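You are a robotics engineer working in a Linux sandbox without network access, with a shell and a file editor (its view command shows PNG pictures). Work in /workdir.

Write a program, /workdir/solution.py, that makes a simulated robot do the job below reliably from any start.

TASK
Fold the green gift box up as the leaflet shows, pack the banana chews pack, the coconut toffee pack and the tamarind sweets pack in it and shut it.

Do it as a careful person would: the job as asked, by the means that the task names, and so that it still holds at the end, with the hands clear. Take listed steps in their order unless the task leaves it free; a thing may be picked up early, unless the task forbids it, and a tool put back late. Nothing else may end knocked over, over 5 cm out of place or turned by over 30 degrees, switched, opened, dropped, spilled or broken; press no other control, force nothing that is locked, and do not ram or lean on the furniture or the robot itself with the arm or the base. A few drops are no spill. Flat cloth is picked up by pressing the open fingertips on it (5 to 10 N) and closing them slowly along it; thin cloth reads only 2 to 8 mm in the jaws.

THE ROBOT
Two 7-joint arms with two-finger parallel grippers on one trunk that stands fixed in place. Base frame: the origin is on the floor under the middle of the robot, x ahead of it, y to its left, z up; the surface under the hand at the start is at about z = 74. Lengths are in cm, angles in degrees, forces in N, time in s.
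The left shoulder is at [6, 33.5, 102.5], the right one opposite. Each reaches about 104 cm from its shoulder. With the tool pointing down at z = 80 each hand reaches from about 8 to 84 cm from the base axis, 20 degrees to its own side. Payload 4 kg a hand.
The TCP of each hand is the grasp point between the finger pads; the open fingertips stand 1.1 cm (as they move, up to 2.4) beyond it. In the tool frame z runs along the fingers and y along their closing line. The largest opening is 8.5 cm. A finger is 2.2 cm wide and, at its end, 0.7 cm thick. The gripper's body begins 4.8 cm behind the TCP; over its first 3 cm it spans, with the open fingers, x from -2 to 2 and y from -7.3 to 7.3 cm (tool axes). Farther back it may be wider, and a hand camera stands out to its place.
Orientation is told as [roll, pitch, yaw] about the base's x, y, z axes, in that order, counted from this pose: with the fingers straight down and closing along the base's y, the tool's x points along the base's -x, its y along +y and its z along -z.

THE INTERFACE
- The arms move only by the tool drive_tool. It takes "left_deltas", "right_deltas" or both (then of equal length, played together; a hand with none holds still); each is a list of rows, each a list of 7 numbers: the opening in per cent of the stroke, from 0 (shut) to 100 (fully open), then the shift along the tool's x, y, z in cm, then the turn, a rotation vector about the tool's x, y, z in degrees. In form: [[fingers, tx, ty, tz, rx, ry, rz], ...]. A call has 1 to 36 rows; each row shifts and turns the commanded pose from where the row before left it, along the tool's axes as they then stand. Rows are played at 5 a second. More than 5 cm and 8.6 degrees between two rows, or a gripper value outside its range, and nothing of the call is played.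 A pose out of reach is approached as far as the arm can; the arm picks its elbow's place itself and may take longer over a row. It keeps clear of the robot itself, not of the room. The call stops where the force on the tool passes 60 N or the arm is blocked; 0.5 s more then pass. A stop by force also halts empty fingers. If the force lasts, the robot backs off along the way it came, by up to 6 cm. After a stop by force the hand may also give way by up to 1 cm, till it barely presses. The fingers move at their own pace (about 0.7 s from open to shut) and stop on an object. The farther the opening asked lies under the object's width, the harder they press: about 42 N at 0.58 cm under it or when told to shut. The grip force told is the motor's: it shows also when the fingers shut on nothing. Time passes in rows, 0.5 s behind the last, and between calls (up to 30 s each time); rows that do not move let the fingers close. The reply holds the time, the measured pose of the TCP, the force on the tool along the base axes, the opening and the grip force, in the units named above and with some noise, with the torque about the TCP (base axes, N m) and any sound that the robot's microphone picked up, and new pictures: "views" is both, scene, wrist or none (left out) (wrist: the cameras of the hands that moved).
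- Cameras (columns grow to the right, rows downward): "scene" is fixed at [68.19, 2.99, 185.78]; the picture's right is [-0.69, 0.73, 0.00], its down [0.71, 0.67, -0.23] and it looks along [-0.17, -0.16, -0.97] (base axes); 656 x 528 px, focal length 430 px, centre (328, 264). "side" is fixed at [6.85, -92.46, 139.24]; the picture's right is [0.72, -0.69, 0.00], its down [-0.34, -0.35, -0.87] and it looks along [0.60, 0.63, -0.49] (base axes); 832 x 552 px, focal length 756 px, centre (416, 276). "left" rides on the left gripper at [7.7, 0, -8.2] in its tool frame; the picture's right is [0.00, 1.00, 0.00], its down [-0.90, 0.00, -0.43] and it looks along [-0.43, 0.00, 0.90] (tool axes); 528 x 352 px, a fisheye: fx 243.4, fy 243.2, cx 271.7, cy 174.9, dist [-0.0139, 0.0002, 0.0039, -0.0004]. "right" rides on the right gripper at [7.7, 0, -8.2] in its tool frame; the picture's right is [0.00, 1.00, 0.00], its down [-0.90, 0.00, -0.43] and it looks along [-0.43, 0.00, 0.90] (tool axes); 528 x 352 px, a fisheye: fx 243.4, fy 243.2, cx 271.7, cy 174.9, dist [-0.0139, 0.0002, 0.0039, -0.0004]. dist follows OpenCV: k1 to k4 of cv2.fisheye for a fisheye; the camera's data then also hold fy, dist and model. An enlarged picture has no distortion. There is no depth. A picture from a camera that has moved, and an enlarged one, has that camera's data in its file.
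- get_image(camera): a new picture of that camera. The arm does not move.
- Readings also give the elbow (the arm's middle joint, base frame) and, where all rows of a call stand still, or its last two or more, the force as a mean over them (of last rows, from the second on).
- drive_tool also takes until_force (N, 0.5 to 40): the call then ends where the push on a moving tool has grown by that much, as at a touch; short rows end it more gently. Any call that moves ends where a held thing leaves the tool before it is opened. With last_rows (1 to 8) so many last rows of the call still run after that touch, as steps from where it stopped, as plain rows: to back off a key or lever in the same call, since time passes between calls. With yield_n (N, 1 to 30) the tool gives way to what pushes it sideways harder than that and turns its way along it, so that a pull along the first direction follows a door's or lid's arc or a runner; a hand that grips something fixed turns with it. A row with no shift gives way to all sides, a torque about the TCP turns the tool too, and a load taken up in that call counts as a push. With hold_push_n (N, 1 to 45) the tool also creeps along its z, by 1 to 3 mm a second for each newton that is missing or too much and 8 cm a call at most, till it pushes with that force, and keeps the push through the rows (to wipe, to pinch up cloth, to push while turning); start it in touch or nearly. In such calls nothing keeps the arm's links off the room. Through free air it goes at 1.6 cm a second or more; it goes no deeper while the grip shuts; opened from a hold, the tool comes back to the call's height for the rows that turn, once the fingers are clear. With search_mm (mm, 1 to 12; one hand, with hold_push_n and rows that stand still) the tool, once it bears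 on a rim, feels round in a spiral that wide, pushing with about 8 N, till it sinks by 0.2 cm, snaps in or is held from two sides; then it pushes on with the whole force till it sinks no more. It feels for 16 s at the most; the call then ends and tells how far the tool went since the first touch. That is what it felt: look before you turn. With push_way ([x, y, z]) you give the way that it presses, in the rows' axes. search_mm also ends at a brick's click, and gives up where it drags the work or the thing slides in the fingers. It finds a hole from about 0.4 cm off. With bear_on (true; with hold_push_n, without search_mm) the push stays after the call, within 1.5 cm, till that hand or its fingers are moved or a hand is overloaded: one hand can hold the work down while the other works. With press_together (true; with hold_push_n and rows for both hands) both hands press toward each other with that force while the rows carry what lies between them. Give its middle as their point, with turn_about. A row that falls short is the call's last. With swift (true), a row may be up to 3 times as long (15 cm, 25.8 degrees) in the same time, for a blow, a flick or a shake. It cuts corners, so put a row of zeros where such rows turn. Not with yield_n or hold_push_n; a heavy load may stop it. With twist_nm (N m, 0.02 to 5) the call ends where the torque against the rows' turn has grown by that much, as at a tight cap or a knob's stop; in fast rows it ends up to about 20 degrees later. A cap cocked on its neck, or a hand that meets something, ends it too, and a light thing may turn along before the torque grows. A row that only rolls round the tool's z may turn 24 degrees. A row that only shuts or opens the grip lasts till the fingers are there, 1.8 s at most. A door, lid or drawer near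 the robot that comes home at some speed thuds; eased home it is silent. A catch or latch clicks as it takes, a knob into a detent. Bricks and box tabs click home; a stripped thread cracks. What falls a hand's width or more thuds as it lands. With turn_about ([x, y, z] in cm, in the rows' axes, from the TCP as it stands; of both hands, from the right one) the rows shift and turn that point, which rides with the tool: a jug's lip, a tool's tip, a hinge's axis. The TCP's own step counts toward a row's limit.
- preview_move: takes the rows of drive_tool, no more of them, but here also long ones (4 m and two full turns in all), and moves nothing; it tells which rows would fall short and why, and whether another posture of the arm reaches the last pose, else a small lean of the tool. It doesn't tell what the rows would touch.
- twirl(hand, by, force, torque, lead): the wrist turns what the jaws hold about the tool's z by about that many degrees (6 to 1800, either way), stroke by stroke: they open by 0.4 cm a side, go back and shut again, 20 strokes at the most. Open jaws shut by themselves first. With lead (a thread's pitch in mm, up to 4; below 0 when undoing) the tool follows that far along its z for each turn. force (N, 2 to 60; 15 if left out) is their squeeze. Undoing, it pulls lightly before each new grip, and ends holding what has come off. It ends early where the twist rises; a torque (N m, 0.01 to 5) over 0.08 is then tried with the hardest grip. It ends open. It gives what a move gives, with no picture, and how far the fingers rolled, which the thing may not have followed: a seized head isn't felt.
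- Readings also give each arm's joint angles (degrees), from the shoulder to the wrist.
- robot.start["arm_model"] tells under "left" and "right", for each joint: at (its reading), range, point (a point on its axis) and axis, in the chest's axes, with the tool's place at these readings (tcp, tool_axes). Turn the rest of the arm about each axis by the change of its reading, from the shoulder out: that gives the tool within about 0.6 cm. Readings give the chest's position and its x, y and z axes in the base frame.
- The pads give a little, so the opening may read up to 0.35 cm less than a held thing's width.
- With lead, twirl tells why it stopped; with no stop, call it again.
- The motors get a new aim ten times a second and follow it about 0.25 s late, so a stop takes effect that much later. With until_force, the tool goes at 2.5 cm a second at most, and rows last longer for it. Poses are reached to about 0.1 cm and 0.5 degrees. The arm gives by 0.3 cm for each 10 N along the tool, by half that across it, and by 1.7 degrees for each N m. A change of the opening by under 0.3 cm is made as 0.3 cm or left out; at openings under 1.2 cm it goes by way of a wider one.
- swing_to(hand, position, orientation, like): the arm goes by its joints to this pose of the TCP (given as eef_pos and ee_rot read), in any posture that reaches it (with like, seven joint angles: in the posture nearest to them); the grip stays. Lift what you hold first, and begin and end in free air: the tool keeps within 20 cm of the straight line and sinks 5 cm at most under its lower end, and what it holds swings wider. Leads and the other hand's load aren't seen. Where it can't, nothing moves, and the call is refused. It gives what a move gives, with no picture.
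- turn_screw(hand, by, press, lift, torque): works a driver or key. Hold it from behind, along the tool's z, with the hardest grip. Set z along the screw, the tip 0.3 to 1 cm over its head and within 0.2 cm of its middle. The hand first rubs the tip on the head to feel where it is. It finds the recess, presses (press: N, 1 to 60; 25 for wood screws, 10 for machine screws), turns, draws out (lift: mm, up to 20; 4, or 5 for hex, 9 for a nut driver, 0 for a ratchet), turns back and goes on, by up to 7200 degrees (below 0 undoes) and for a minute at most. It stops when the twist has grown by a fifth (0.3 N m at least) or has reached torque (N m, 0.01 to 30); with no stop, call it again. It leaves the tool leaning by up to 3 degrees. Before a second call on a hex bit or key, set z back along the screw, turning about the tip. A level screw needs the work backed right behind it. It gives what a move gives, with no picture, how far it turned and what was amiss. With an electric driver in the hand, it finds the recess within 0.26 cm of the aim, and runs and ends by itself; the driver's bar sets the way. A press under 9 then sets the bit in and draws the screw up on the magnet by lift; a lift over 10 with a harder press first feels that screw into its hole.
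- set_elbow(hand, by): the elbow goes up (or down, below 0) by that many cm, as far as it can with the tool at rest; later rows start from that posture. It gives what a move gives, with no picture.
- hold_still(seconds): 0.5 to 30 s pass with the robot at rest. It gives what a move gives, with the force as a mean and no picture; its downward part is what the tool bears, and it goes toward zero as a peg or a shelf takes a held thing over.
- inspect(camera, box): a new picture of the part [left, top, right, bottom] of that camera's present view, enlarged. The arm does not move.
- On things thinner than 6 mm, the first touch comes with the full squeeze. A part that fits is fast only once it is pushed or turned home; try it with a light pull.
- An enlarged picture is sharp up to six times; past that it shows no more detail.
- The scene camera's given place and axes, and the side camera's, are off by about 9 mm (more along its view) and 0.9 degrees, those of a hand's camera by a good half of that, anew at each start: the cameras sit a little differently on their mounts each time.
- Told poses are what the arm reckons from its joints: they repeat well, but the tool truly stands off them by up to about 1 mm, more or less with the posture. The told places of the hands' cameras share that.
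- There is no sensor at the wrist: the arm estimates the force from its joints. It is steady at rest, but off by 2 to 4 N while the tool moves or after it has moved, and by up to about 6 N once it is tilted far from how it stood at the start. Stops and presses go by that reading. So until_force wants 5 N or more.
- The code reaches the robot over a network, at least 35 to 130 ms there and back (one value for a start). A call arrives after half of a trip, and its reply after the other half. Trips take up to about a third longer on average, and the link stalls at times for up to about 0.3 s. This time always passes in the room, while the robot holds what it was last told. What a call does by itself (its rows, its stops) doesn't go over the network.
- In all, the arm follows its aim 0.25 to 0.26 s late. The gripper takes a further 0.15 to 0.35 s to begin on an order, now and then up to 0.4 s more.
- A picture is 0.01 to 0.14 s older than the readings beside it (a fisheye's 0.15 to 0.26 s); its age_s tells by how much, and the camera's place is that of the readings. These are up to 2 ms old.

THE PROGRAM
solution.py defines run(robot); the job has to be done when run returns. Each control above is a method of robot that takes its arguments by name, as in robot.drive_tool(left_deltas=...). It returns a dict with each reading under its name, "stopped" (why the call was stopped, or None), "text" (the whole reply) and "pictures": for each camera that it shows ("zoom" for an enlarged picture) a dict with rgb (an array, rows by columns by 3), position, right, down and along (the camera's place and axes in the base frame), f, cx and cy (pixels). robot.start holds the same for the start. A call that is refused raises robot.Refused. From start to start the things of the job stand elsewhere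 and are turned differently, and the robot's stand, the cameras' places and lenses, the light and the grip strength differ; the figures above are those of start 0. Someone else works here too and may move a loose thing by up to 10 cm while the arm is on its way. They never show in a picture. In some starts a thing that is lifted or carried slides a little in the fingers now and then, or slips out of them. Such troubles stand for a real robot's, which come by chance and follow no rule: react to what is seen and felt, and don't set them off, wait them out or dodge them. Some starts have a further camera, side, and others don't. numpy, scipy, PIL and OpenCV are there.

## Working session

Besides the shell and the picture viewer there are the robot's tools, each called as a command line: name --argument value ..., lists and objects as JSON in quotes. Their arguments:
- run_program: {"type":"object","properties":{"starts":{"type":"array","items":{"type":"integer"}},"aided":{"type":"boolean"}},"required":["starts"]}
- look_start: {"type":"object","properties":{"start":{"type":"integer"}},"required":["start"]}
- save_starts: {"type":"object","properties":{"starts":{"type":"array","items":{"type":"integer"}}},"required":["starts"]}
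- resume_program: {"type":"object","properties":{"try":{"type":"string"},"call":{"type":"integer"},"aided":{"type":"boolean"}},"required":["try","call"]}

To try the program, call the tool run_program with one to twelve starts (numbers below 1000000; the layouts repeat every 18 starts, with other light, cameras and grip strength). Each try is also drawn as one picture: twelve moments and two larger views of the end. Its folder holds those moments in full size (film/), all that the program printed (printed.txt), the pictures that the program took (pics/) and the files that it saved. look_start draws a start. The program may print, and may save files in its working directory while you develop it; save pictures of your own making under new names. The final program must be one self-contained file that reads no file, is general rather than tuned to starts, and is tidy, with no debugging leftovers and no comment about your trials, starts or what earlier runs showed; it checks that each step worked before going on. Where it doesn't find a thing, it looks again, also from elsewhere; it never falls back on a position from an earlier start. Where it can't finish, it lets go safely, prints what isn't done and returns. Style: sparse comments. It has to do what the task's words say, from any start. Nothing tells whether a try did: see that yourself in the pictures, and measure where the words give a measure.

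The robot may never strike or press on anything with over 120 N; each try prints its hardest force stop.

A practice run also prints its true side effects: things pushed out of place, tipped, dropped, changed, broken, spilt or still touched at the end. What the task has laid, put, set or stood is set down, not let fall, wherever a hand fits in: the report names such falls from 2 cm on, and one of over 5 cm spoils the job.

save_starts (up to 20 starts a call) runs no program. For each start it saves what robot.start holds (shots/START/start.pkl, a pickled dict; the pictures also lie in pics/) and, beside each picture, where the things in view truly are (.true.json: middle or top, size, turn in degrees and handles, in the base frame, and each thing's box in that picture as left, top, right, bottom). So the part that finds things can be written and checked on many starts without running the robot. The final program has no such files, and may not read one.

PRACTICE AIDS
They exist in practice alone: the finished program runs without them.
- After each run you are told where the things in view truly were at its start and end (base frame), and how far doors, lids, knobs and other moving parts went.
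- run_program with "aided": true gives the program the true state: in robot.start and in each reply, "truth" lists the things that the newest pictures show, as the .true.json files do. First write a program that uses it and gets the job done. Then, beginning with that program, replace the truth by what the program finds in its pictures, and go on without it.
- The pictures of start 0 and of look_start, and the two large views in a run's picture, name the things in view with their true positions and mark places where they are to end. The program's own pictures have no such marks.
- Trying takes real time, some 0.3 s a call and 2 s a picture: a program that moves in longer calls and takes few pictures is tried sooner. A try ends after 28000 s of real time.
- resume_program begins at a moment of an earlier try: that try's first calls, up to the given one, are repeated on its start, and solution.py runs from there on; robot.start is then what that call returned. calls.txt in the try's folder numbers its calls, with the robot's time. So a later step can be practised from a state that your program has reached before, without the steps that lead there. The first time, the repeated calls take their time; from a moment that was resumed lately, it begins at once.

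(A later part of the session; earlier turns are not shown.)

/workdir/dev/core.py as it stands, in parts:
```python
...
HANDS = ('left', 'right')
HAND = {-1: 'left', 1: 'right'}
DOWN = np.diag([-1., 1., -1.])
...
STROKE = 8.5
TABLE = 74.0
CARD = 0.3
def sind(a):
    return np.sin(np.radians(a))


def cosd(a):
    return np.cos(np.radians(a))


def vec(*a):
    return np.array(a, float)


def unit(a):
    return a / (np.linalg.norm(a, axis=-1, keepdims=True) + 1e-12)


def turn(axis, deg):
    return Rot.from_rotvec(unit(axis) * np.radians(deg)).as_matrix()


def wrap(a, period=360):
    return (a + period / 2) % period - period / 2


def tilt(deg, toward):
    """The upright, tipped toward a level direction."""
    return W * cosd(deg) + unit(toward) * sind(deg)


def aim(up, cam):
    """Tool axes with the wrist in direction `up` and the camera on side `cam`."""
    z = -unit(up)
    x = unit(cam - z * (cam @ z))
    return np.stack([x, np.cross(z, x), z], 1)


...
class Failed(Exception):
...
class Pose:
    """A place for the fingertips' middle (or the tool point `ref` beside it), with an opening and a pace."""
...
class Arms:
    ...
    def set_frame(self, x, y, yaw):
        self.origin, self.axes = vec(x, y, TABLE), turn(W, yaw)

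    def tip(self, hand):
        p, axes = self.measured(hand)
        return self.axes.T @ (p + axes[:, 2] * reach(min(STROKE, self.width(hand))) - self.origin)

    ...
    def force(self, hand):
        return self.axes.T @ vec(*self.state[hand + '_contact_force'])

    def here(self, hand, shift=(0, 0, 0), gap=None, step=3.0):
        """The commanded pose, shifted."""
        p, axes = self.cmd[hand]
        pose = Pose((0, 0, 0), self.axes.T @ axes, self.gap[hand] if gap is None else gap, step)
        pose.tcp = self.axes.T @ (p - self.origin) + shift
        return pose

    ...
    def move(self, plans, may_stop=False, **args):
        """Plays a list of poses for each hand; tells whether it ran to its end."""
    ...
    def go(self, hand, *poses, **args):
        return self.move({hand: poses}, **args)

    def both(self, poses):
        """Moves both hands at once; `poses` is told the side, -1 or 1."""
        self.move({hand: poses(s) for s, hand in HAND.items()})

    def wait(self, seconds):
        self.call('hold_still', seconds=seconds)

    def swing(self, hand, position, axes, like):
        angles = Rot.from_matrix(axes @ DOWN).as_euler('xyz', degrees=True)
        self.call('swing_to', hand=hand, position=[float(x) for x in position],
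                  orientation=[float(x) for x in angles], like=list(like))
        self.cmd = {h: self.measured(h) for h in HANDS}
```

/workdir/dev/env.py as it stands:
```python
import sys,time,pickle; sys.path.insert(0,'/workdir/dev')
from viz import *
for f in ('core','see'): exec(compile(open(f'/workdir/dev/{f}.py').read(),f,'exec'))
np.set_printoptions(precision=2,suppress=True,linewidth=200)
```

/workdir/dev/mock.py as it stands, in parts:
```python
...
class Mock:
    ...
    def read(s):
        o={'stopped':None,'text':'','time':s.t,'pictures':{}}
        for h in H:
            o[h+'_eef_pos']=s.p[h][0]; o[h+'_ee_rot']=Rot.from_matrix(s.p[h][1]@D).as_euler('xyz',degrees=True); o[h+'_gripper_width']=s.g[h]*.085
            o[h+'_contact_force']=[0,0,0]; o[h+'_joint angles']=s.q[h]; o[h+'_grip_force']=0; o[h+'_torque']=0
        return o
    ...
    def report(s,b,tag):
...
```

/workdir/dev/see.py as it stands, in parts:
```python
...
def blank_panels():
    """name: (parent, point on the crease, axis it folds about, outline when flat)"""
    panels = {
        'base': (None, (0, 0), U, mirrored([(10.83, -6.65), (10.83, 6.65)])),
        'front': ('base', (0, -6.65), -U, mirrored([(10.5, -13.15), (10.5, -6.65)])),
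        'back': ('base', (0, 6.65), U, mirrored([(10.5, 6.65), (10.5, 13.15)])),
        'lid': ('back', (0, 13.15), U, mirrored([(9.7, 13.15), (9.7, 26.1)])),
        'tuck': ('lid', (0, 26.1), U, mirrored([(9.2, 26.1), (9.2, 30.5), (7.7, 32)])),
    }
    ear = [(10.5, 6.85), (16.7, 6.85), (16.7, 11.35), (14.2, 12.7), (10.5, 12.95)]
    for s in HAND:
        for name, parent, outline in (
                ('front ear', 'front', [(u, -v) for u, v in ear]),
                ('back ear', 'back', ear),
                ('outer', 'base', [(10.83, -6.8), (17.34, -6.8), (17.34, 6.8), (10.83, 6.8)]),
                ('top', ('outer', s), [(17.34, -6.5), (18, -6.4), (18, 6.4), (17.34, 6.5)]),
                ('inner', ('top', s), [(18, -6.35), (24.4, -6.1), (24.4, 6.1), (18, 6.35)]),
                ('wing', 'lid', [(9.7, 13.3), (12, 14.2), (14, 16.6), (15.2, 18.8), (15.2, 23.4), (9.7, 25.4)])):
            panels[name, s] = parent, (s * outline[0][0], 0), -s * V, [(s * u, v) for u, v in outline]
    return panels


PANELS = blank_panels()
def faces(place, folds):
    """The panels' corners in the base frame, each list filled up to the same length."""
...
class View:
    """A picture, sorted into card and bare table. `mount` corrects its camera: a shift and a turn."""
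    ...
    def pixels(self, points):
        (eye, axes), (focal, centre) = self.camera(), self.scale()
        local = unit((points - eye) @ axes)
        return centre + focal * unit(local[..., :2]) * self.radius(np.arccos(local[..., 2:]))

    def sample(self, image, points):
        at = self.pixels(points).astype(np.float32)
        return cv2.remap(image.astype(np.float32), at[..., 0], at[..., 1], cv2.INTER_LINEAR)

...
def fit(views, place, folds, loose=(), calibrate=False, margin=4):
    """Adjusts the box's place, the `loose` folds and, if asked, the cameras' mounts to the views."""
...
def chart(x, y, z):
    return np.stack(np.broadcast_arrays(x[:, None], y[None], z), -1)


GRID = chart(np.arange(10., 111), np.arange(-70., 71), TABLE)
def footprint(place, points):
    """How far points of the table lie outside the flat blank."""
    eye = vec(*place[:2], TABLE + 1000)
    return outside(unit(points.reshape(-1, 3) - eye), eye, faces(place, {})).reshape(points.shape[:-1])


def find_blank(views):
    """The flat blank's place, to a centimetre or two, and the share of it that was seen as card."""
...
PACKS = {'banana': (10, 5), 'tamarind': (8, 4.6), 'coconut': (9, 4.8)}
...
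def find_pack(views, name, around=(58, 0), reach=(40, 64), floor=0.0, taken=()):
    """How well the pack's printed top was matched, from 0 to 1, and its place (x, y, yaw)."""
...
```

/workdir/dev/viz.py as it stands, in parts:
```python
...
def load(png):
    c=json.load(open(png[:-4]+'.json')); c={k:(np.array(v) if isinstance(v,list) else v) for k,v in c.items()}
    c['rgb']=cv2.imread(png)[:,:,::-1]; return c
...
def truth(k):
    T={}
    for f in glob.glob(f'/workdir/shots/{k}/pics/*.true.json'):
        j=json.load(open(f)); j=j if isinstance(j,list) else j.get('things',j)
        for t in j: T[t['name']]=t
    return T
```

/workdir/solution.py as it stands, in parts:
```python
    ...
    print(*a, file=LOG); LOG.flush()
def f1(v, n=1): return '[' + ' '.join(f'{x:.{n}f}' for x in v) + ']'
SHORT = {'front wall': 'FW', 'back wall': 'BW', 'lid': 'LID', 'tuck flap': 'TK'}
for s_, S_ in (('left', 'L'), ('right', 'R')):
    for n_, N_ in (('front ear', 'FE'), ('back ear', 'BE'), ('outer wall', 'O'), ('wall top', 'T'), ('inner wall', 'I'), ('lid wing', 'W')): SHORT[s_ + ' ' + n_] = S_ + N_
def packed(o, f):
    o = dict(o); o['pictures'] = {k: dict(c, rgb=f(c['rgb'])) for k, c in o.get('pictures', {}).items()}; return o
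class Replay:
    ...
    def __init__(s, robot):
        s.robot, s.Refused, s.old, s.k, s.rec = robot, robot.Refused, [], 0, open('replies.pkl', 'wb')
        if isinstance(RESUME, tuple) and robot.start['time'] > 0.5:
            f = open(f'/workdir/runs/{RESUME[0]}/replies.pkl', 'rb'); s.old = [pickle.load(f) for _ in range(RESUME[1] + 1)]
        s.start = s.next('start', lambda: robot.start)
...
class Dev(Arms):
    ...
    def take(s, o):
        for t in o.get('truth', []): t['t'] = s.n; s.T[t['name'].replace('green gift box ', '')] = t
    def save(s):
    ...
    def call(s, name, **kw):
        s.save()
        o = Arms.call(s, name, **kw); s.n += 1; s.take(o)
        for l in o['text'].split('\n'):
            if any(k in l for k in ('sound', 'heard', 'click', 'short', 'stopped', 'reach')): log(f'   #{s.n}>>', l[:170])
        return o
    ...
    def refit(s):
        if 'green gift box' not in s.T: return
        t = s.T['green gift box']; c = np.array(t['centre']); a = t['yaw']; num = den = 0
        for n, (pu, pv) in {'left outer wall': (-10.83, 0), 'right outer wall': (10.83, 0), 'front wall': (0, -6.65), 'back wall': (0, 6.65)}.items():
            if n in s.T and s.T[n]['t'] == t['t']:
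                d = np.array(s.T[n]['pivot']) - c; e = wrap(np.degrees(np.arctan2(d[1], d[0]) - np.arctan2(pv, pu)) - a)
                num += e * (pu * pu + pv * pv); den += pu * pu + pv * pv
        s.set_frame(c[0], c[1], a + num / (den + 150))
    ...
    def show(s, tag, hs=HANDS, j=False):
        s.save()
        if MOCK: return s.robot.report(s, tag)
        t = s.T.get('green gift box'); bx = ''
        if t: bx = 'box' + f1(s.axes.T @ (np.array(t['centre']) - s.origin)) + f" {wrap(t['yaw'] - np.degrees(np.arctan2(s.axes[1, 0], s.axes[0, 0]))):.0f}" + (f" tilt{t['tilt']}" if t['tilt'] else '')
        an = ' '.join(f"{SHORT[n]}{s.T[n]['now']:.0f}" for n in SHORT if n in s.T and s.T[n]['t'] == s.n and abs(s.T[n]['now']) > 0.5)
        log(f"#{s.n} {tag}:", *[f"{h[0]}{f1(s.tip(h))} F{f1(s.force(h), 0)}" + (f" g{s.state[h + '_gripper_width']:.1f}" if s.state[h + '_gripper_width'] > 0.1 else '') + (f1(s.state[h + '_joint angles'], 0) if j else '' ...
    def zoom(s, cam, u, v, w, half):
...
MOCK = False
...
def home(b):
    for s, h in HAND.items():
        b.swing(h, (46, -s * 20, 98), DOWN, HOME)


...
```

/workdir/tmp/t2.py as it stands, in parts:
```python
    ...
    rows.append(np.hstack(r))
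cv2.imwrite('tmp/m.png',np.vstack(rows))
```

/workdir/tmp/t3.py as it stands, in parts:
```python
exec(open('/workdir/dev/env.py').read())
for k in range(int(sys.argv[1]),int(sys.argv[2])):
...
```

```bash
cd /workdir; cat > dev/plan.py <<'E'


WORK = vec(50, 11, -90)
BALANCE = vec(0, 7, 0)
SHOULDER = vec(6, 33.5)


def shoulder(s):
    return SHOULDER * (1, -s)


def distance_within(mask):
    return cv2.distanceTransform(np.pad(mask, 1).astype(np.uint8), cv2.DIST_L2, 5)[1:-1, 1:-1]


def cell(points):
    index = np.clip(np.rint(points[..., :2] - GRID[0, 0, :2]).astype(int), 0, np.array(GRID.shape[:2]) - 1)
    return index[..., 0], index[..., 1]


def table_top(views, place, packs):
    """The cells of GRID that are open table, the blank and the packs counted in."""
    bare = np.max([view.sample(view.wood, GRID) for view in views], 0) > 0.5
    bare |= footprint(place, GRID) < 1.5
    for pack in packs:
        bare |= np.linalg.norm(GRID[..., :2] - pack[:2], axis=-1) < 5
    for operation, size in ((cv2.MORPH_CLOSE, 5), (cv2.MORPH_OPEN, 7)):
        bare = cv2.morphologyEx(bare.astype(np.uint8), operation, np.ones((size, size), np.uint8))
    parts = cv2.connectedComponents(bare)[1]
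    return parts == parts[cell(place)]


def plan_route(place, table):
    """Places for the flat blank on its way to the working place, clear of what stands on the table."""
    room = distance_within(table | np.roll(table, -5, 0))
    rim = np.array([(u, v, 0) for panel in PANELS.values() for u, v in panel[3]])
    shifts = chart(np.arange(-12., 13), np.arange(-15., 16), 0).reshape(-1, 3)

    def cleared(place):
        cramped = np.maximum(0, 5 - room[cell(place + shifts[:, None] + rim @ turn(W, place[2]).T)])
        return place + shifts[np.argmin(3 * np.sum(cramped ** 2, 1) + shifts ** 2 @ (3, 1, 0))]

    ends = [end + turn(W, end[2]) @ BALANCE for end in (place, cleared(WORK))]
    way = ends[1] - ends[0]
    way[2] = wrap(way[2])
    steps = int(np.ceil(max(abs(way[2]) / 20, np.linalg.norm(way[:2]) / 7, 1)))
    route = [ends[0] + way * t for t in np.arange(steps) / steps]
    return [cleared(stop - turn(W, stop[2]) @ BALANCE) for stop in route] + [cleared(WORK)]


def needed_room(place, route):
    """For each cell of GRID, the distance to where the blank will slide or the hands work low."""
    swept = np.zeros(GRID.shape[:2], bool)
    for a, b in zip([place] + route, route):
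        for t in (0, 0.5, 1):
            swept |= footprint(a + t * vec(*(b - a)[:2], wrap(b[2] - a[2])), GRID) < 1
    u, v, _ = np.moveaxis((GRID - route[-1]) @ turn(W, route[-1][2]), -1, 0)
    swept |= (np.abs(u) < 32) & (np.abs(v) < 3) | (np.abs(u + 11) < 11) & (np.abs(v - 20) < 3)
    swept |= (np.abs(u - 12) < 12) & (np.abs(v + 10) < 3)
    return cv2.distanceTransform((~swept).astype(np.uint8), cv2.DIST_L2, 5)


def pack_corners(name, place):
    half = np.array(PACKS[name]) / 2
    return place + chart(half[0] * vec(-1, 0, 1), half[1] * vec(-1, 1), 0).reshape(-1, 3) @ turn(W, place[2]).T


def parking_place(name, packs, table, room, s):
    """The nearest place within the hand's reach where a pack, laid along x, is out of the way."""
    spots = GRID.reshape(-1, 3) * (1, 1, 0)
    corners = cell(spots[:, None] + pack_corners(name, vec(0, 0, 0)))
    from_shoulder = np.linalg.norm(spots[:, :2] - shoulder(s), axis=1)
    lack = np.maximum(0, 3 - distance_within(table)[corners].min(1)) * 3 + np.maximum(0, 3 - room[corners].min(1))
    lack += np.maximum(0, from_shoulder - 69) + np.maximum(0, 27 - from_shoulder)
    for other in packs.keys() - {name}:
        apart = np.abs(spots[:, None] - pack_corners(other, packs[other]))[..., :2] - (8, 7)
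        lack += np.maximum(0, -apart.max(2).min(1))
    return spots[np.argmin(30 * lack + np.linalg.norm(spots[:, :2] - packs[name][:2], axis=1))]
E
cat > dev/job.py <<'E'


HOME = (1, 34, -35, 80, 20, 72, 142)
SURVEY = ((42, 28), (60, 20), (40, 45))
HINGE = vec(0, 6.65, 6.65)
PLUMB = aim(W, -V)


def lid_axes(rise):
    """Along the lid from its hinge, and its inward normal."""
    return -V * cosd(rise) + W * sind(rise), -V * sind(rise) - W * cosd(rise)


def straddle(first, second, up, cam, step=1.2):
    """Jaws whose fingertips' inner edges stand at the two points."""
    across = unit(second - first)
    up = unit(up - across * (up @ across))
    side = np.cross(across, up)
    return Pose((first + second) / 2, aim(up, side * np.sign(side @ cam)), np.linalg.norm(second - first), step)


def scoop(s, u, v, length, cam):
    """Open jaws whose lower finger slides along the table under a raised flap."""
    axes = aim(tilt(54, s * U), cam)
    finger = vec(0, -np.sign(axes[2, 1]) * 3.83, -0.33)
    return [Pose((s * (u + out), v, w), axes, 7, step, finger)
            for out, w, step in ((length + 2, 6, 3), (length + 1.5, 0.65, 1.5), (3.6, 0.65, 0.8))]


class Job(Arms):
    def __init__(self, robot):
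        super().__init__(robot)
        self.mounts = {camera: np.zeros(6) for camera in ('scene', *HANDS)}
        self.place, self.folds, self.packs = None, {}, {}

    # Looking

    def view(self, camera):
        return View(self.call('get_image', camera=camera)['pictures'][camera], self.mounts[camera])

    def close_up(self):
        seen = self.overview.pixels(faces(self.place, self.folds).reshape(-1, 3))
        size = self.overview.rgb.shape[1::-1]
        box = np.clip([seen.min(0) - 35, seen.max(0) + 35], 0, size).astype(int)
        return View(self.call('inspect', camera='scene', box=box.ravel().tolist())['pictures']['zoom'], self.mounts['scene'])

    def views(self):
        return [self.close_up()] + [self.view(hand) for hand in HANDS]

    def look(self, loose=(), **args):
        """Finds the box anew and measures the `loose` folds."""
        views = self.views()
        self.place, self.folds, agreement = fit(views, self.place, self.folds, loose, **args)
        self.set_frame(*self.place)
        self.seen(views, loose, agreement)  #D

    def survey(self):
        """Finds the blank, the packs and the open table, from further places if need be."""
        self.both(lambda s: [self.here(HAND[s], W * max(0, 36 - self.tip(HAND[s])[2]), STROKE)])
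        views = []
        for x, y in SURVEY:
            for s, hand in HAND.items():
                self.swing(hand, (x, -s * y, TABLE + 38), DOWN, HOME)
            fresh = [self.view(camera) for camera in self.mounts]
            self.overview = fresh[0]
            views += fresh
            place, share = find_blank(views)
            if share < 0.6:
                continue
            self.place = fit(views, place, {}, calibrate=True)[0]
            for name in PACKS:
                match, place = find_pack(fresh, name, taken=self.packs.values()) if name not in self.packs else (0, None)
                if match > 0.6:
                    self.packs[name] = place
                if match: self.found(name, match, place)  #D
            if len(self.packs) == len(PACKS):
                self.seen(views, (), share)  #D
                return table_top(views, self.place, self.packs.values())
        raise Failed('the box or a pack was not found')

    def calibrate(self):
        """Sets the cameras' mounts right by views of the flat blank from three sides."""
        views = []
        for cam, u, v in ((lambda s: -V, 15, 6), (lambda s: -s * U, 19, 6), (lambda s: V, 13, 6)):
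            self.both(lambda s: [Pose((s * u, v, 20), aim(W, cam(s)), STROKE)])
            views += [self.view(hand) for hand in HANDS]
        self.both(lambda s: [Pose((s * 19, 3, 20), aim(W, -s * U), STROKE)])
        self.stand_by()
        views += self.views()
        self.place, _, agreement = fit(views, self.place, {}, calibrate=True)
        self.set_frame(*self.place)
        self.seen(views, (), agreement)  #D

    def stand_by(self):
        self.both(lambda s: [Pose((s * 22, -4, 17), PLUMB, STROKE)])

    # The packs

    def grip_axes(self, s, place):
        """Tool axes for a pack, in its own frame; the hand leans back for a far one."""
        along = turn(W, place[2])[:2, 0]
        back = np.sign(along @ (shoulder(s) - place[:2]))
        wrist = lambda lean: np.linalg.norm(place[:2] + along * back * 31 * sind(lean) - shoulder(s))
        lean = next((lean for lean in (0, 10, 20, 30) if wrist(lean) < 69), 36)
        return aim(tilt(lean, back * U), U * np.sign(along @ (-0.35, s)))

    def sight_pack(self, s, name):
        """Hovers over a pack until it is seen right below the hand."""
        hand, others = HAND[s], [place for other, place in self.packs.items() if other != name]
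        for height in (13, 13, 22, 13, 13):
            was = self.packs[name]
            self.set_frame(*was)
            axes = self.grip_axes(s, was)
            self.go(hand, Pose(-axes[:, 2] * height, axes, STROKE, 4))
            match, place = find_pack([self.view(hand)], name, was, (14, 14), taken=others)
            self.found(name, match, place)  #D
            if match < 0.6:
                match, place = find_pack([self.view('scene'), self.view(HAND[-s])], name, taken=others)
                self.found(name, match, place)  #D
                self.packs[name] = place if match > 0.6 else was
                continue
            self.packs[name] = place
            if np.linalg.norm((place - was)[:2]) < 2.5 and abs(wrap(place[2] - was[2], 180)) < 15:
                return
        raise Failed(f'the {name} pack was not found')

    def pick(self, s, name, height=0.7):
        hand, width = HAND[s], PACKS[name][1]
        for _ in range(4):
            self.sight_pack(s, name)
            self.set_frame(*self.packs[name])
            axes = self.grip_axes(s, self.packs[name])
            at = W * (height + 0.8 * abs(axes[2, 0]))
            self.go(hand, Pose(W * 4, axes, STROKE))
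            if self.go(hand, Pose(at + W * 0.2, axes, 8, 1.5), until_force=12, may_stop=True):
                self.go(hand, *[Pose(at, axes, width - 0.5)] * 4)
                self.show('gripped', hand)  #D
                if self.holds(hand, name):
                    return at
            self.go(hand, *[self.here(hand, gap=STROKE)] * 3, self.here(hand, W * 8))
        raise Failed(f'the {name} pack could not be gripped')

    def holds(self, hand, name):
        return abs(self.width(hand) - PACKS[name][1]) < 0.35

    def side_of(self, name):
        return -1 if self.packs[name][1] > 0 else 1

    def clear_the_way(self, table, room):
        for name in sorted(PACKS, key=lambda name: -abs(self.packs[name][1])):
            for _ in range(3):
                s = self.side_of(name)
                far = np.linalg.norm(self.packs[name][:2] - shoulder(s)) > 69
                if room[cell(pack_corners(name, self.packs[name]))].min() > 2 and not far:
                    break
                if self.park(s, name, parking_place(name, self.packs, table, room, s)):
                    break

    def park(self, s, name, spot):
        hand, width = HAND[s], PACKS[name][1]
        at = self.pick(s, name)
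        lean = self.here(hand).axes
        flip = 0 if lean[0, 0] < 0 else 180
        self.go(hand, self.here(hand, W * 3.5, step=1.5))
        self.set_frame(*spot[:2], flip)
        self.go(hand, Pose(at + W * 3.5, lean, width - 0.5), Pose(at, lean, width - 0.5, 1))
        arrived = self.holds(hand, name)
        self.show(f'parked {spot}', hand)  #D
        self.go(hand, *[Pose(at + W * 0.2, lean, width + 2.5)] * 3, Pose(W * 13, lean, width + 2.5))
        self.packs[name] = spot
        self.sight_pack(s, name)
        return arrived

    def stow(self, name, u):
        """Sets a pack down between the walls and, but for the middle one, slides it aside."""
        s = self.side_of(name)
        hand, width = HAND[s], PACKS[name][1]
        height = self.pick(s, name, 0.7 if u else 1.15)[2] + CARD
        self.go(hand, self.here(hand, W * 9))
        self.set_frame(*self.place)
        at = np.clip(u, -3.5, 3.5)
        pose = lambda u, w, gap, step=3.0: Pose((u, 0.4, w), PLUMB, gap, step)
        self.go(hand, pose(s * 18, 10, width - 0.5), pose(at, 10, width - 0.5))
        self.view(hand)  #D
        self.go(hand, pose(at, 3, width - 0.5, 2), pose(at, height, width - 0.5, 0.5))
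        self.show('down', hand)  #D
        self.go(hand, *[pose(at, height, width + 0.6)] * 3, pose(at, 3.5, width + 0.6))
        if u:
            behind = lambda middle, clear: middle - np.sign(u) * (width / 2 + clear)
            self.go(hand, *[pose(behind(at, 1.6), 4, 0)] * 2, pose(behind(at, 1.6), 1.1, 0, 1.5),
                    pose(behind(u, 1.1), 1.1, 0, 0.7), pose(behind(at, 1.6), 1.5, 0))
        self.go(hand, self.here(hand, W * 10), pose(u * 0.6, 14, STROKE))
        match, place = find_pack([self.view(hand)], name, self.place, (10, 12), CARD)
        self.found(name, match, place)  #D
        self.packs[name] = place
        self.stand_by()

    # The flat blank

    def drag(self, goal):
        """Two fingertips slide the blank toward a place; it follows them by about three fifths."""
        spin, shift = wrap(goal[2] - self.place[2]), self.axes.T @ vec(*(goal - self.place)[:2], 0)
        share = 1.65 * min(1, 25 / max(abs(spin), 0.1), 7 / max(np.linalg.norm(shift), 0.1))
        spin, shift, axes = spin * share, shift * share, self.axes.T @ DOWN
        tips = {s: vec(0, 1.5, 0) - shift * 0.2 + turn(W, -spin / 2) @ self.axes.T @ V * -s * 12 for s in HAND}
        steps = int(max(abs(spin) / 4, np.linalg.norm(shift) / 1.2, 1))
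        self.both(lambda s: [Pose(tips[s] + W * w, axes, 0, step) for w, step in ((7, 4), (1.3, 2), (-0.5, 0.5))])
        self.both(lambda s: [Pose(shift * t + turn(W, spin * t) @ tips[s] - W * 0.5, axes) for t in np.arange(1, steps + 1) / steps])
        self.show(f'dragged {shift} {spin:.0f}')  #D
        self.both(lambda s: [self.here(HAND[s], W * 1.5, step=0.7), self.here(HAND[s], W * 18, STROKE, 4)])
        views = [self.view(hand) for hand in HANDS]
        self.place, _, agreement = fit(views, find_blank(views)[0], {})
        self.set_frame(*self.place)
        self.seen(views, (), agreement)  #D

    def slide(self, route):
        self.set_frame(*self.place)
        for stop in route:
            near, turned, strokes = (1.2, 2.5, 8) if stop is route[-1] else (3.5, 10, 2)
            for _ in range(strokes):
                if np.linalg.norm((stop - self.place)[:2]) < near and abs(wrap(stop[2] - self.place[2])) < turned:
                    break
                self.drag(stop)
        if np.linalg.norm((route[-1] - self.place)[:2]) > 3 or abs(wrap(route[-1][2] - self.place[2])) > 5:
            raise Failed('the blank could not be slid into place')

    def lay_out(self):
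        table = self.survey()
        route = plan_route(self.place, table)
        room = needed_room(self.place, route)
        self.planned(table, route, room)  #D
        self.clear_the_way(table, room)
        self.slide(route)
        self.calibrate()

    # Folding

    def press(self, hand, u, v, axes, gap, depth):
        """Holds the card down with the fingertips."""
        at = vec(u, v, CARD + 0.77 * abs(axes[2, 0]))
        self.go(hand, Pose(at - axes[:, 2] * 10, axes, gap), Pose(at + W * 0.8, axes, gap), Pose(at - W * depth, axes, gap, 0.5))
        self.show('hold', hand)  #D

    def unpress(self, hand):
        self.go(hand, self.here(hand, W * 2.2, step=0.7), self.here(hand, W * 2.2 - self.here(hand).axes[:, 2] * 9))

    def pry(self, s, u, v, length, cam):
        """A fingertip butts against a flat flap's edge and carries it up round its crease at u."""
        hand, axes = HAND[s], aim(W, cam)
        pose = lambda out, w, step: Pose((s * (u + out), v, w), axes, 0, step, axes.T @ U * -s * 0.65)
        self.go(hand, pose(length + 1, 8, 3), pose(length + 1, 0.8, 2), pose(length + 1, -0.2, 0.35), pose(length - 0.9, -0.2, 0.35))
        radius = s * self.tip(hand)[0] - u - 1.35
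        self.show(f'edge {radius + 0.7 - length:.2f}', hand)  #D
        self.go(hand, *[pose(radius * cosd(a) + 0.13 * sind(a), 0.15 + radius * sind(a) - 0.13 * cosd(a) - 0.2 * max(0, 1 - a / 10), 0.6)
                        for a in range(0, 73, 4)])
        self.show('pried', hand)  #D
        self.wait(1)
        self.go(hand, self.here(hand, (s * 0.7, 0, 1.2), step=0.7), self.here(hand, (s * 3, 0, 4)))

    def raise_back(self):
        """The left hand takes the lid by its wing and overbends the back wall."""
        def wing(wall, fold, lid, gap=0, step=1.5):
            axes = turn(U, wall + lid)
            crease = vec(0, 6.65, 0.15) + turn(U, wall) @ V * 6.5 + axes @ vec(-9.7, 5.85, 0)
            out = axes @ vec(-cosd(fold), 0, sind(fold))
            return Pose(crease + out * 2, aim(out, axes @ V), gap, step)

        self.go('left', Pose((-17, 20, 10), aim(W, U)))
        self.press('right', 4, 20.5, aim(tilt(20, -V), -V), STROKE, 1.4)
        self.pry(-1, 9.7, 20.5, 5.5, V)
        self.unpress('right')
        self.press('right', -3, -3.5, aim(tilt(33, -V), -V), STROKE, 1.5)
        self.go('left', *scoop(-1, 9.7, 19, 5.5, V), wing(0, 45, 0, 1.6, 0.5), *[wing(0, 45, 0)] * 4)
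        self.show('wing', 'left')  #D
        self.go('left', *[wing(a, np.interp(a, (5, 70, 120, 160), (45, 0, 0, -20)), np.interp(a, (100, 160), (0, -50)))
                          for a in range(5, 161, 5)])
        self.show('160', 'left', 1)  #D
        self.wait(25)
        self.go('left', *[wing(a, np.interp(a, (85, 160), (5, -20)), np.interp(a, (85, 160), (-15, -50))) for a in range(155, 84, -5)])
        self.go('left', *[self.here('left', gap=5)] * 4, self.here('left', U * -7, 5))
        self.unpress('right')
        self.go('left', Pose((-22, 0, 16), aim(tilt(30, -U), U)))
        self.stand_by()
        self.folds.update({'back': 87, 'lid': -19, ('back ear', -1): -33, ('back ear', 1): -33})
        self.look(['back', 'lid'])

    def raise_front(self):
        """The right hand takes the front wall by its ear and overbends it."""
        def ear(wall, gap=0, step=1.5):
            fold, radial = np.interp(wall, (0, 90, 160), (42, 0, -40)), turn(-U, wall) @ -V
            out = turn(-U, wall) @ vec(cosd(fold), 0, sind(fold))
            return Pose(vec(10.5, -6.65, 0.15) + radial * 3.6 + out * 2.4, aim(out * cosd(14) + radial * sind(14), radial), gap, step)

        self.both(lambda s: [Pose((19 * s + 3, -9, 13), PLUMB)])
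        self.press('left', -2, -8.5, aim(tilt(10, -V), -V), STROKE, 1.4)
        self.pry(1, 10.5, -9.5, 6.2, -V)
        self.unpress('left')
        self.press('left', -1, 1.8, aim(tilt(6, -V), -V), STROKE, 1.7)
        self.go('right', *scoop(1, 10.5, -10.3, 6.2, -V), ear(0, 1.6, 0.5), *[ear(0)] * 4)
        self.show('ear', 'right')  #D
        self.go('right', *[ear(a) for a in range(5, 151, 5)])
        self.show('150', 'right', 1)  #D
        self.wait(20)
        self.go('right', *[ear(a) for a in range(145, 84, -5)])
        self.go('right', *[self.here('right', gap=4)] * 4, self.here('right', self.here('right').axes[:, 2] * -7, 4))
        self.unpress('left')
        self.go('right', Pose((24, -5, 14), aim(tilt(42, U), -V)))
        self.stand_by()
        self.folds.update({'front': 84, ('front ear', -1): -16})
        self.look(['front', 'back', 'lid'])

    def sweep_ear(self, s, t):
        """A fingertip sweeps the front (t = -1) or back (t = 1) ear round its crease, well past square."""
        def pose(a, radius=4.8, clear=0.0, w=0.0, step=1.2):
            along, outer = vec(s * cosd(a), -t * sind(a), 0), vec(s * sind(a), t * cosd(a), 0)
            axes = aim(tilt(42, s * U) - V * (np.interp(a, (70, 140), (0, 0.35)) if t > 0 else 0), -V)
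            thick = np.abs(axes[:, :2].T @ outer) @ (1.1, 0.65)
            return Pose(vec(s * 10.5, t * 6.75, 1.1 + w) + along * radius + outer * (0.15 + thick + clear), axes, 0, step)

        self.go(HAND[s], pose(-22, 7.5, 1, 8, 3), pose(-22, 7.5, 1, 0, 2), pose(-22, 5.3, 1),
                *[pose(a, np.interp(a, (30, 90), (5.3, 4.8))) for a in range(-22, 155, 8)], pose(155))
        self.wait(4)
        self.go(HAND[s], *[pose(a, step=2) for a in range(155, 59, -15)], pose(60, 6, 1.5, 1, 2), pose(60, 9, 2, 9, 3))

    def turn_ears_in(self, s):
        self.go(HAND[s], Pose((s * 24, -3, 12), aim(tilt(42, s * U), -V)))
        self.press(HAND[-s], -s * 3, -0.5, aim(tilt(6, -V), -V), 7, 1.4)
        self.sweep_ear(s, -1)
        self.sweep_ear(s, 1)
        self.unpress(HAND[-s])
        self.stand_by()
        self.folds.update({('front ear', s): 88, ('back ear', s): 88})
        self.look([('front ear', s), ('back ear', s), 'front', 'back', 'lid'])

    def raise_side(self, s):
        """Creases the inner wall, lifts the side flap by it and pushes the outer wall upright."""
        hand = HAND[s]

        def under(u, w, gap, step=1.0):
            return Pose(vec(s * u, 0, w) - vec(s * cosd(54), 0, -sind(54)) * gap / 2, aim(tilt(54, s * U), -V), gap, step)

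        def push(u, w, step=1.0, lean=42):
            return Pose((s * u, 0, w), aim(tilt(lean, s * U), -s * U), 0, step)

        self.move({hand: [Pose((s * 26, 0, 12), PLUMB)], HAND[-s]: [Pose((-s * 8, 0, 14), aim(tilt(10, -s * U), s * U - V), 3)]})
        self.press(HAND[-s], -s * 3.7, 0.3, aim(tilt(20, -s * U), s * U), 2, 1.5)
        self.pry(s, 18, 0, 6.3, -V)
        self.go(hand, under(26.5, 6, 7, 3), under(25.5, 0.7, 7, 2), under(19.2, 0.7, 7), under(17.8, 3, 7.5),
                under(15.8, 4.3, STROKE), under(14, 4.8, STROKE))
        self.wait(1)
        self.go(hand, under(17, 5, STROKE, 2), under(24, 8, STROKE, 2), push(24, 7, 2), push(21, 3.3, 2, 52),
                push(18, 3.5, 1, 52), push(16, 5.2, 1, 50), push(13.8, 6.6, 1, 46), push(11.3, 7.3))
        self.wait(3)
        self.go(hand, push(12.5, 7.6, 0.6), push(18.5, 8, 2), Pose((s * 24, 0, 12), aim(tilt(30, s * U), -V), 5))
        self.unpress(HAND[-s])
        self.stand_by()
        self.folds.update({('outer', s): 48, ('inner', s): 30})
        self.look([('outer', s), ('inner', s), 'front', 'back', 'lid'])

    def roll_side(self, s):
        """Rolls the inner wall down over the ears, clamps the wall and presses its tabs home."""
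        hand, helper = HAND[s], HAND[-s]

        def roll(u, w, gap, lean, step=1.0, back=14):
            axes = aim(tilt(lean, s * U), V) @ turn(V, back)
            return Pose((s * u, 2.2, w), axes, gap, step, (-1.1, np.sign(axes[0, 1]) * -s * gap / 2, 0))

        def clamp(w, gap, step=0.3, back=38):
            return roll(10.53 - gap / 2, w, gap, 0, step, back)

        def hold(w, gap, step=0.25):
            return Pose((-s * 10.5, 0, w), aim(W, s * U), gap, step)

        self.move({hand: [Pose((s * 26, 0, 13), aim(tilt(50, s * U), -V), 3)], helper: [hold(14, STROKE, 3)]})
        if self.folds.get(('inner', -s), 0) < 60:
            # Closing on the far ears' top edges draws the front and back walls upright.
            self.go(helper, hold(7.8, STROKE, 2), hold(6.6, STROKE, 0.5), hold(6.2, 7), hold(5.8, 5.5), *[hold(5.6, 4.4)] * 2)
        else:
            self.go(helper, hold(8, 4.4, 2), hold(5.8, 4.4, 0.4))
        self.show('drawn', helper, 1)  #D
        self.go(hand, Pose((s * 23, 0, 9), aim(tilt(50, s * U), W), 3), roll(18.5, 10, 5, 50, 2), roll(14, 11, 6.5, 50, 1.5),
                roll(9.8, 10.8, 6.5, 50), roll(7.2, 9.3, 6.4, 48), roll(6.3, 7.4, 5.9, 36), roll(6.5, 5.8, 5.1, 26),
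                roll(7.1, 4.3, 4.15, 16), roll(8.2, 3.2, 2.9, 7, back=18), roll(9, 2.6, 2.2, 0, back=22))
        self.show('down', hand, 1)  #D
        self.go(hand, roll(9, 2.4, 2.2, 0, back=38), clamp(2.4, 1.5), *[clamp(2.4, 0.2)] * 5)
        self.show('clamp', hand, 1)  #D
        self.go(helper, self.here(helper, W * 2, step=0.7), self.here(helper, W * 7))
        self.go(hand, clamp(2.4, 1.2))
        for depth in (-0.7, -0.9, -0.9, -1.0, -1.0):
            clicked = False
            for pose in (clamp(1.1, 1.2), clamp(1.1, 0.6), clamp(depth, 0.6, 0.25), clamp(depth, 1.3, 0.25), clamp(depth, 1.3)):
                self.go(hand, pose, may_stop=True)
                clicked |= 'click' in self.state['text']
            self.show('pressed', hand)  #D
            if clicked:
                break
        self.go(hand, clamp(2.4, 1.3, 0.6), *[clamp(2.4, 4, 0.6)] * 4, clamp(5, 4, 1.5, 20), clamp(11, 4, 2, 10),
                Pose((s * 20, 0, 14), aim(W, -s * U)))
        self.stand_by()
        self.folds.update({('outer', s): 90, ('top', s): 90, ('inner', s): 90, 'front': 90, 'back': 90})
        self.look([('outer', s), 'lid'])

    def look_at_lid(self, loose):
        self.go('left', Pose((0, -6, 27), aim(tilt(22, -V), -V), STROKE))
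        self.look(loose)
        self.stand_by()

    def crease_wings(self):
        """Both hands grip the lid's wings and fold them in, each in turn past square."""
        def pose(s, fold, gap, lift=0, step=1.5, rise=100, back=0):
            along, inward = lid_axes(rise)
            out = s * U * cosd(fold) + inward * sind(fold)
            return Pose(HINGE + s * 9.7 * U + along * (8.3 + lift) + out * 3.3 - inward * back, aim(along + out * 0.25, -out), gap, step)

        self.both(lambda s: [Pose((s * 17, 5, 23), aim(W, -s * U), 8), pose(s, 0, 8, 6, 3, back=1.7), pose(s, 0, 8, back=1.7),
                             pose(s, 0, 4, back=0.8), pose(s, 0, 2), *[pose(s, 0, 0)] * 4])
        self.show('wings', HANDS, 1)  #D
        self.both(lambda s: [pose(s, a, 0) for a in range(8, 81, 8)])
        for first in HAND:
            self.both(lambda s: [pose(s, a if s == first else 85, 0) for a in range(88, 121, 8)])
            self.wait(3)
            self.both(lambda s: [pose(s, a if s == first else 85, 0) for a in range(112, 85, -8)])
        self.both(lambda s: [pose(s, a, 0, rise=105) for a in (80, 72, 64)] + [pose(s, 64, 3, rise=105)] * 4
                  + [pose(s, 64, 3, 5, rise=105), Pose((s * 20, 3, 23), aim(W, -s * U), 3)])
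        self.stand_by()
        self.folds.update({('wing', s): 64 for s in HAND})
        self.look_at_lid(['lid', ('wing', -1), ('wing', 1)])

    def pinch_wings(self):
        """Pinches the wings flat against the lid, from where they spring back to square."""
        along, inward = lid_axes(108)

        def pose(s, out, front, back, step=1.0):
            at = HINGE + s * (9.7 + out) * U + along * 7.3
            return straddle(at - inward * (0.15 + back), at + inward * front, s * U + along * 0.65, along, step)

        away = lambda s: Pose((s * 22, 3, 24), aim(tilt(20, s * U), -s * U), 4)
        self.both(lambda s: [away(s), pose(s, 8, 3.2, 1.5, 3), pose(s, 4, 3.2, 1.5), pose(s, 0.3, 3.3, 1.2), pose(s, -2.2, 3, 0.3),
                             pose(s, -2.9, 2.2, 0), *[pose(s, -3, 1.55, 0)] * 2])
        self.show('pinched', HANDS, 1)  #D
        self.wait(6)
        self.both(lambda s: [pose(s, -2.8, 2.5, 0), pose(s, -2, 3.3, 0), pose(s, 0, 3.3, 0), pose(s, 3, 3.3, 1, 1.5),
                             pose(s, 9, 3.3, 1, 3), away(s)])
        self.stand_by()
        self.folds.update({('wing', s): 92 for s in HAND})
        self.look_at_lid(['lid', ('wing', -1), ('wing', 1)])

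    def hold_wall(self):
        axes = aim(tilt(24, -V), -V)
        self.go('right', Pose((16, -4, 16), axes, 4), Pose((10.5, -3, 9), axes, 4), Pose((10.5, -1.5, 4.3), axes, 4, 1.5),
                *[Pose((10.5, -1.5, 4.3), axes, 0)] * 3)
        self.show('holds', 'right')  #D

    def free_wall(self):
        self.go('right', *[self.here('right', gap=4)] * 3, self.here('right', W * 6, 4))

    def crease_tuck(self):
        """The left hand grips the tuck flap and overbends it while the right holds the box."""
        def pose(rise, fold, gap, lift=0, step=1.5, back=0):
            along, inward = lid_axes(rise)
            out = along * cosd(fold) + inward * sind(fold)
            up = out * cosd(25) - U * sind(25)
            return Pose(HINGE + along * 12.95 + out * 2.8 - U * 2 + up * lift - inward * back, aim(up, U), gap, step)

        bent = lambda fold: pose(np.interp(fold, (20, 136), (96, 148)), fold, 0)
        self.hold_wall()
        self.go('left', Pose((-14, 8, 29), aim(W, U), STROKE), pose(96, 0, STROKE, 6, 3, 2.8), pose(96, 0, STROKE, back=2.8),
                pose(96, 0, 4, back=1), *[pose(96, 0, 0)] * 4)
        self.show('tuck', 'left', 1)  #D
        self.go('left', *[bent(a) for a in range(8, 137, 8)])
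        self.show('folded', 'left', 1)  #D
        self.wait(4)
        self.go('left', *[bent(a) for a in range(128, 79, -8)], pose(118, 76, 0), *[pose(118, 76, 3)] * 4, pose(118, 76, 3, 4.5, 2),
                Pose((-12, 2, 26), aim(W, U), 3))
        self.free_wall()
        self.stand_by()
        self.folds.update({'tuck': 76, 'lid': -28})
        self.look_at_lid(['lid', 'tuck', ('wing', -1), ('wing', 1)])

    def tip_lid(self):
        """A fingertip pushes the lid from behind until it stays about upright."""
        pose = lambda u, v, w, step=3.0: Pose((u, v, w), aim(W, U), 0, step)
        self.go('left', pose(-12, 4, 26), pose(0, 15, 24), pose(0, 16.5, 16), pose(0, 6.8, 16.5, 1.2))
        self.wait(2)
        self.go('left', pose(0, 12, 17, 1.2), pose(0, 12, 24), pose(-14, 2, 25))
        self.stand_by()
        self.folds['lid'] = -5
        self.look_at_lid(['lid', 'tuck'])

    def shut(self):
        """Jaws astride the tuck's crease keep it folded in while they bring the lid down."""
        def astride(rise):
            along, inward = lid_axes(rise)
            fold = np.interp(rise, (35, 70, 105), (113, 108, 116))
            crease, down = HINGE + along * 12.95, along * cosd(fold) + inward * sind(fold)
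            on_lid = crease - along * np.interp(rise, (40, 80, 105), (5, 2.3, 1.3)) - inward * 0.15
            on_tuck = crease + down * np.interp(rise, (25, 60), (3, 3.6)) + (along * sind(fold) - inward * cosd(fold)) * 0.15
            return straddle(on_lid, on_tuck, W - U * 0.25, U, 1)

        def on_top(rise):
            along, inward = lid_axes(rise)
            at = HINGE + along * 8.2 - inward * 0.15
            return straddle(at, at - V * 6.8 + W * 0.3, W, U, 0.4)

        over = lambda u, v, w, step=3.0: Pose((u, v, w), aim(W, U), 5, step)
        self.go('left', over(-12, 4, 26), over(0, 7.6, 24), over(0, 7.3, 21.5, 1), over(0, 7, 19, 1), astride(95))
        self.show('astride', 'left', 1)  #D
        self.go('left', *[astride(rise) for rise in (*range(90, 29, -5), 27, 24, 20, 17)])
        self.show('low', 'left', 1)  #D
        self.go('left', *[on_top(rise) for rise in (17, 12, 6, 0, -3)])
        self.show('shut', 'left')  #D
        self.wait(15)
        self.go('left', self.here('left', W * 3, step=0.5), self.here('left', (-12, 0, 10)))
        self.stand_by()
        self.folds.update({'lid': 90, 'tuck': 90})
        self.look(['lid'])

    def work(self):
        self.lay_out()
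        if ONLY_LAYOUT: return  #D
        self.raise_back()
        self.raise_front()
        for s in (1, -1):
            self.turn_ears_in(s)
        for s in HAND:
            self.raise_side(s)
            self.roll_side(s)
        self.crease_wings()
        self.pinch_wings()
        self.crease_tuck()
        for name, u in (('banana', -6.1), ('coconut', 6.2), ('tamarind', 0)):
            self.stow(name, u)
        self.look(['lid'])
        self.tip_lid()
        self.shut()
E
cat > dev/dbg.py <<'E'


# ---------------------------------------------------------------- dev only
import pickle, os, sys, time, traceback
LOG = open('log.txt', 'w')
RESUME = None; MOCK = False; ONLY_LAYOUT = False
np.set_printoptions(precision=1, suppress=True, linewidth=200)
def log(*a):
    print(*a, file=LOG); LOG.flush()
def f1(v, n=1): return '[' + ' '.join(f'{x:.{n}f}' for x in v) + ']'
KEY = {'front wall': 'front', 'back wall': 'back', 'lid': 'lid', 'tuck flap': 'tuck'}; SHORT = dict(front='FW', back='BW', lid='LID', tuck='TK')
for s_, S_ in ((-1, 'left'), (1, 'right')):
    for n_, k_, N_ in (('front ear', 'front ear', 'FE'), ('back ear', 'back ear', 'BE'), ('outer wall', 'outer', 'O'), ('wall top', 'top', 'T'), ('inner wall', 'inner', 'I'), ('lid wing', 'wing', 'W')):
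        KEY[S_ + ' ' + n_] = k_, s_; SHORT[k_, s_] = S_[0].upper() + N_
def packed(o, f):
    o = dict(o); o['pictures'] = {k: dict(c, rgb=f(c['rgb'])) for k, c in o.get('pictures', {}).items()}; return o
png = lambda x: cv2.imencode('.png', x, [cv2.IMWRITE_PNG_COMPRESSION, 1])[1]
class Replay:
    def __init__(s, robot):
        s.robot, s.Refused, s.old, s.k, s.rec = robot, robot.Refused, [], 0, open('replies.pkl', 'wb')
        if RESUME and robot.start['time'] > 0.5:
            f = open(f'/workdir/runs/{RESUME[0]}/replies.pkl', 'rb'); s.old = [pickle.load(f) for _ in range(RESUME[1] + 1)]
        s.start = s.next('start', lambda: robot.start)
    def next(s, name, get):
        if s.k < len(s.old):
            was, o = s.old[s.k]; assert was == name, (s.k, was, name)
            pickle.dump((name, o), s.rec); o = packed(o, lambda x: cv2.imdecode(x, 1))
            if s.k == len(s.old) - 1: LOG.seek(0); LOG.truncate(); log('resumed', s.k, o.get('time'), s.robot.start['time'])
        else:
            o = get(); pickle.dump((name, packed(o, png)), s.rec)
        s.rec.flush(); s.k += 1; return o
    def __getattr__(s, name): return lambda **kw: s.next(name, lambda: getattr(s.robot, name)(**kw))
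class Dev(Job):
    def __init__(s, robot):
        if not MOCK: robot = Replay(robot)
        s.n = 0; s.T = {}; s.last = {}; Job.__init__(s, robot); s.take(s.state); s.looks = open('looks.pkl', 'wb')
    def take(s, o):
        for t in o.get('truth', []): t['t'] = s.n; s.T[t['name'].replace('green gift box ', '')] = t
    def call(s, name, **kw):
        s.n += 1; o = Job.call(s, name, **kw); s.take(o)
        for l in o['text'].split('\n'):
            if any(k in l for k in ('sound', 'heard', 'click', 'short', 'stopped', 'reach')): log(f'   #{s.n}>>', l[:170])
        return o
    def true_place(s):
        t = s.T['green gift box']; c = np.array(t['centre']); a = t['yaw']; num = den = 0
        for n, (pu, pv) in {'left outer wall': (-10.83, 0), 'right outer wall': (10.83, 0), 'front wall': (0, -6.65), 'back wall': (0, 6.65)}.items():
            if n in s.T and s.T[n]['t'] == t['t']:
                d = np.array(s.T[n]['pivot']) - c; e = wrap(np.degrees(np.arctan2(d[1], d[0]) - np.arctan2(pv, pu)) - a)
                num += e * (pu * pu + pv * pv); den += pu * pu + pv * pv
        return vec(c[0], c[1], a + num / (den + 150))
    def true_folds(s, age=0): return {KEY[n]: t['now'] for n, t in s.T.items() if n in KEY and t['t'] >= s.n - age}
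    def box_error(s):
        if 'green gift box' not in s.T or s.place is None: return ''
        e = s.true_place() - s.place; t = s.T['green gift box']
        return 'box' + f1([*(turn(W, -s.place[2]) @ e)[:2], wrap(e[2])]) + (f" tilt{t['tilt']}" if t['tilt'] else '')
    def show(s, tag, hs=HANDS, j=False):
        if MOCK: return s.robot.report(s, tag)
        now = s.true_folds(); an = ' '.join(f'{SHORT[k]}{a:.0f}' for k, a in now.items() if abs(a - s.last.get(k, 0)) > 2.5); s.last.update({k: a for k, a in now.items() if abs(a - s.last.get(k, 0)) > 2.5})
        log(f"#{s.n} {tag}:", *[f"{h[0]}{f1(s.tip(h))} F{f1(s.force(h), 0)}" + (f" g{s.width(h):.2f}" if s.width(h) > 0.05 else '') + (f1(s.state[h + '_joint angles'], 0) if j else '') for h in ([hs] if isinstance(hs, str) else hs)], s.box_error(), an)
    def seen(s, views, loose, q):
        true = s.true_folds(3)
        pickle.dump(dict(n=s.n, step=sys._getframe(2).f_code.co_name, views=[(dict(v.lens, rgb=png(v.lens['rgb'])), v.mount.copy()) for v in views], place=s.place, folds=dict(s.folds), loose=loose, true=true, true_place=s.true_place() if s.T else None), s.looks); s.looks.flush()
        log(f'#{s.n} LOOK {sys._getframe(2).f_code.co_name} t{s.state["time"]:.0f} {f1(s.place)} q{q:.2f}', s.box_error(), *[f'{SHORT[k]}{s.folds[k]:.0f}' + (f'/{true[k]:.0f}' if k in true else '') for k in loose])
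    def found(s, name, match, place):
        t = next((t for n, t in s.T.items() if n.startswith(name)), None)
        log(f'#{s.n} {name} {match:.2f}', f1(place) if match else '', 'err' + f1([*(place[:2] - t['centre'][:2]), wrap(place[2] - t['yaw'], 180)]) if t and match else '')
    def planned(s, table, route, room):
        log('route', *map(lambda p: f1(p, 0), route))
        im = np.dstack([table * 120, (room < 0.5) * 120, table * 0]).astype(np.uint8)
        for n, p in s.packs.items(): im[cell(pack_corners(n, p))] = 255
        cv2.imwrite('plan.png', cv2.resize(im[::-1, ::-1], None, fx=3, fy=3, interpolation=0))


def run(robot):
    job = Dev(robot)
    try: job.work()
    except Exception:
        log(traceback.format_exc()[-700:]); job.show('FAILED', j=True); job.close_up()
E
cat > dev/mk <<'E'
#!/bin/bash
# dev/mk ['python lines to append']
cd /workdir; cat dev/core.py dev/see.py dev/plan.py dev/job.py dev/dbg.py > solution.py; echo "$1" >> solution.py; python3 -m py_compile solution.py
E
sed -i "s/for f in ('core','see')/for f in ('core','see','plan')/" dev/env.py
cat > tmp/t4.py <<'E'
exec(open('/workdir/dev/env.py').read())
ims=[]
for k in range(18):
    T=truth(k); vs=[View(load(f'shots/{j}/pics/000_{c}.png'),np.zeros(6)) for c in ('scene','left','right') for j in (k,)]
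    t=T['green gift box']; p=vec(*t['centre'][:2],t['yaw']); packs={n:vec(*T[m]['centre'][:2],T[m]['yaw']) for n in PACKS for m in T if m.startswith(n)}
    t0=time.time(); table=table_top(vs,p,packs.values()); route=plan_route(p,table); room=needed_room(p,route)
    im=np.dstack([table*140,(room<0.5)*140,table*0]).astype(np.uint8); im=cv2.resize(im[::-1,::-1],None,fx=2.8,fy=2.8,interpolation=0)
    def draw(n,col): cv2.polylines(im,[(np.array([70,110])-pack_corners(n,packs[n])[[0,1,5,4],1::-1]).__mul__(2.8).astype(int)],True,col)
    for n in sorted(PACKS,key=lambda n:-abs(packs[n][1])):
        draw(n,(0,0,255)); s=-1 if packs[n][1]>0 else 1
        if room[cell(pack_corners(n,packs[n]))].min()<=2 or np.linalg.norm(packs[n][:2]-shoulder(s))>69: packs[n]=parking_place(n,packs,table,room,s)
        draw(n,(255,255,255))
    print(k,*[np.round(r).astype(int) for r in route],f'{time.time()-t0:.1f}'); cv2.putText(im,str(k),(5,20),0,0.7,(0,255,255),2); ims.append(im)
cv2.imwrite('tmp/m.png',np.vstack([np.hstack(ims[i:i+4]) for i in range(0,16,4)]+[np.hstack(ims[16:]+[0*ims[0]]*2)]))
E
dev/mk; python3 tmp/t4.py
```

```text
0 [  60   -4 -122] [  57    1 -111] [  53    6 -101] [ 50  11 -90] 0.4
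1 [ 43  10 -98] [ 47  11 -94] [ 50  11 -90] 0.3
2 [ 51  -7 -58] [ 51  -1 -69] [ 50   5 -79] [ 50  11 -90] 0.4
3 [  46   14 -109] [ 50  11 -90] 0.2
4 [  60   14 -179] [  58   16 -161] [  55   13 -143] [  53   14 -126] [  51   12 -108] [ 50  11 -90] 0.5
5 [  44   10 -119] [  48    9 -104] [ 50  11 -90] 0.3
6 [ 53  -6 -68] [ 52   0 -75] [ 51   5 -83] [ 50  11 -90] 0.4
7 [ 43  -5 -76] [ 47   2 -81] [ 48   6 -85] [ 50  11 -90] 0.4
8 [ 41 -10 -67] [ 44  -3 -75] [ 47   4 -82] [ 50  11 -90] 0.4
9 [59  1 63] [58  2 44] [56  5 25] [54  4  6] [ 51  -1 -14] [ 51   7 -33] [ 50   6 -52] [ 49  10 -71] [ 49  13 -90] 1.0
10 [ 54  -2 -64] [ 52   5 -77] [ 50  11 -90] 0.4
11 [ 39  -5 -61] [ 42   0 -71] [ 46   5 -80] [ 50  11 -90] 0.4
12 [ 48  -6 150] [ 49   0 170] [ 49   2 190] [ 49   7 210] [ 48   8 230] [ 48   9 250] [ 50  11 -90] 0.6
13 [  59    6 -167] [  56    8 -148] [  54   10 -128] [  51   10 -109] [ 50  11 -90] 0.5
14 [ 58 -11 -91] [ 56  -5 -91] [ 54   0 -90] [ 52   6 -90] [ 50  11 -90] 0.5
15 [ 56  -4 -83] [ 54   1 -85] [ 52   6 -88] [ 50  11 -90] 0.5
16 [ 53  -2 -69] [ 51   3 -80] [ 50  11 -90] 0.3
17 [ 43   3 -76] [ 46   7 -83] [ 50  11 -90] 0.3
```

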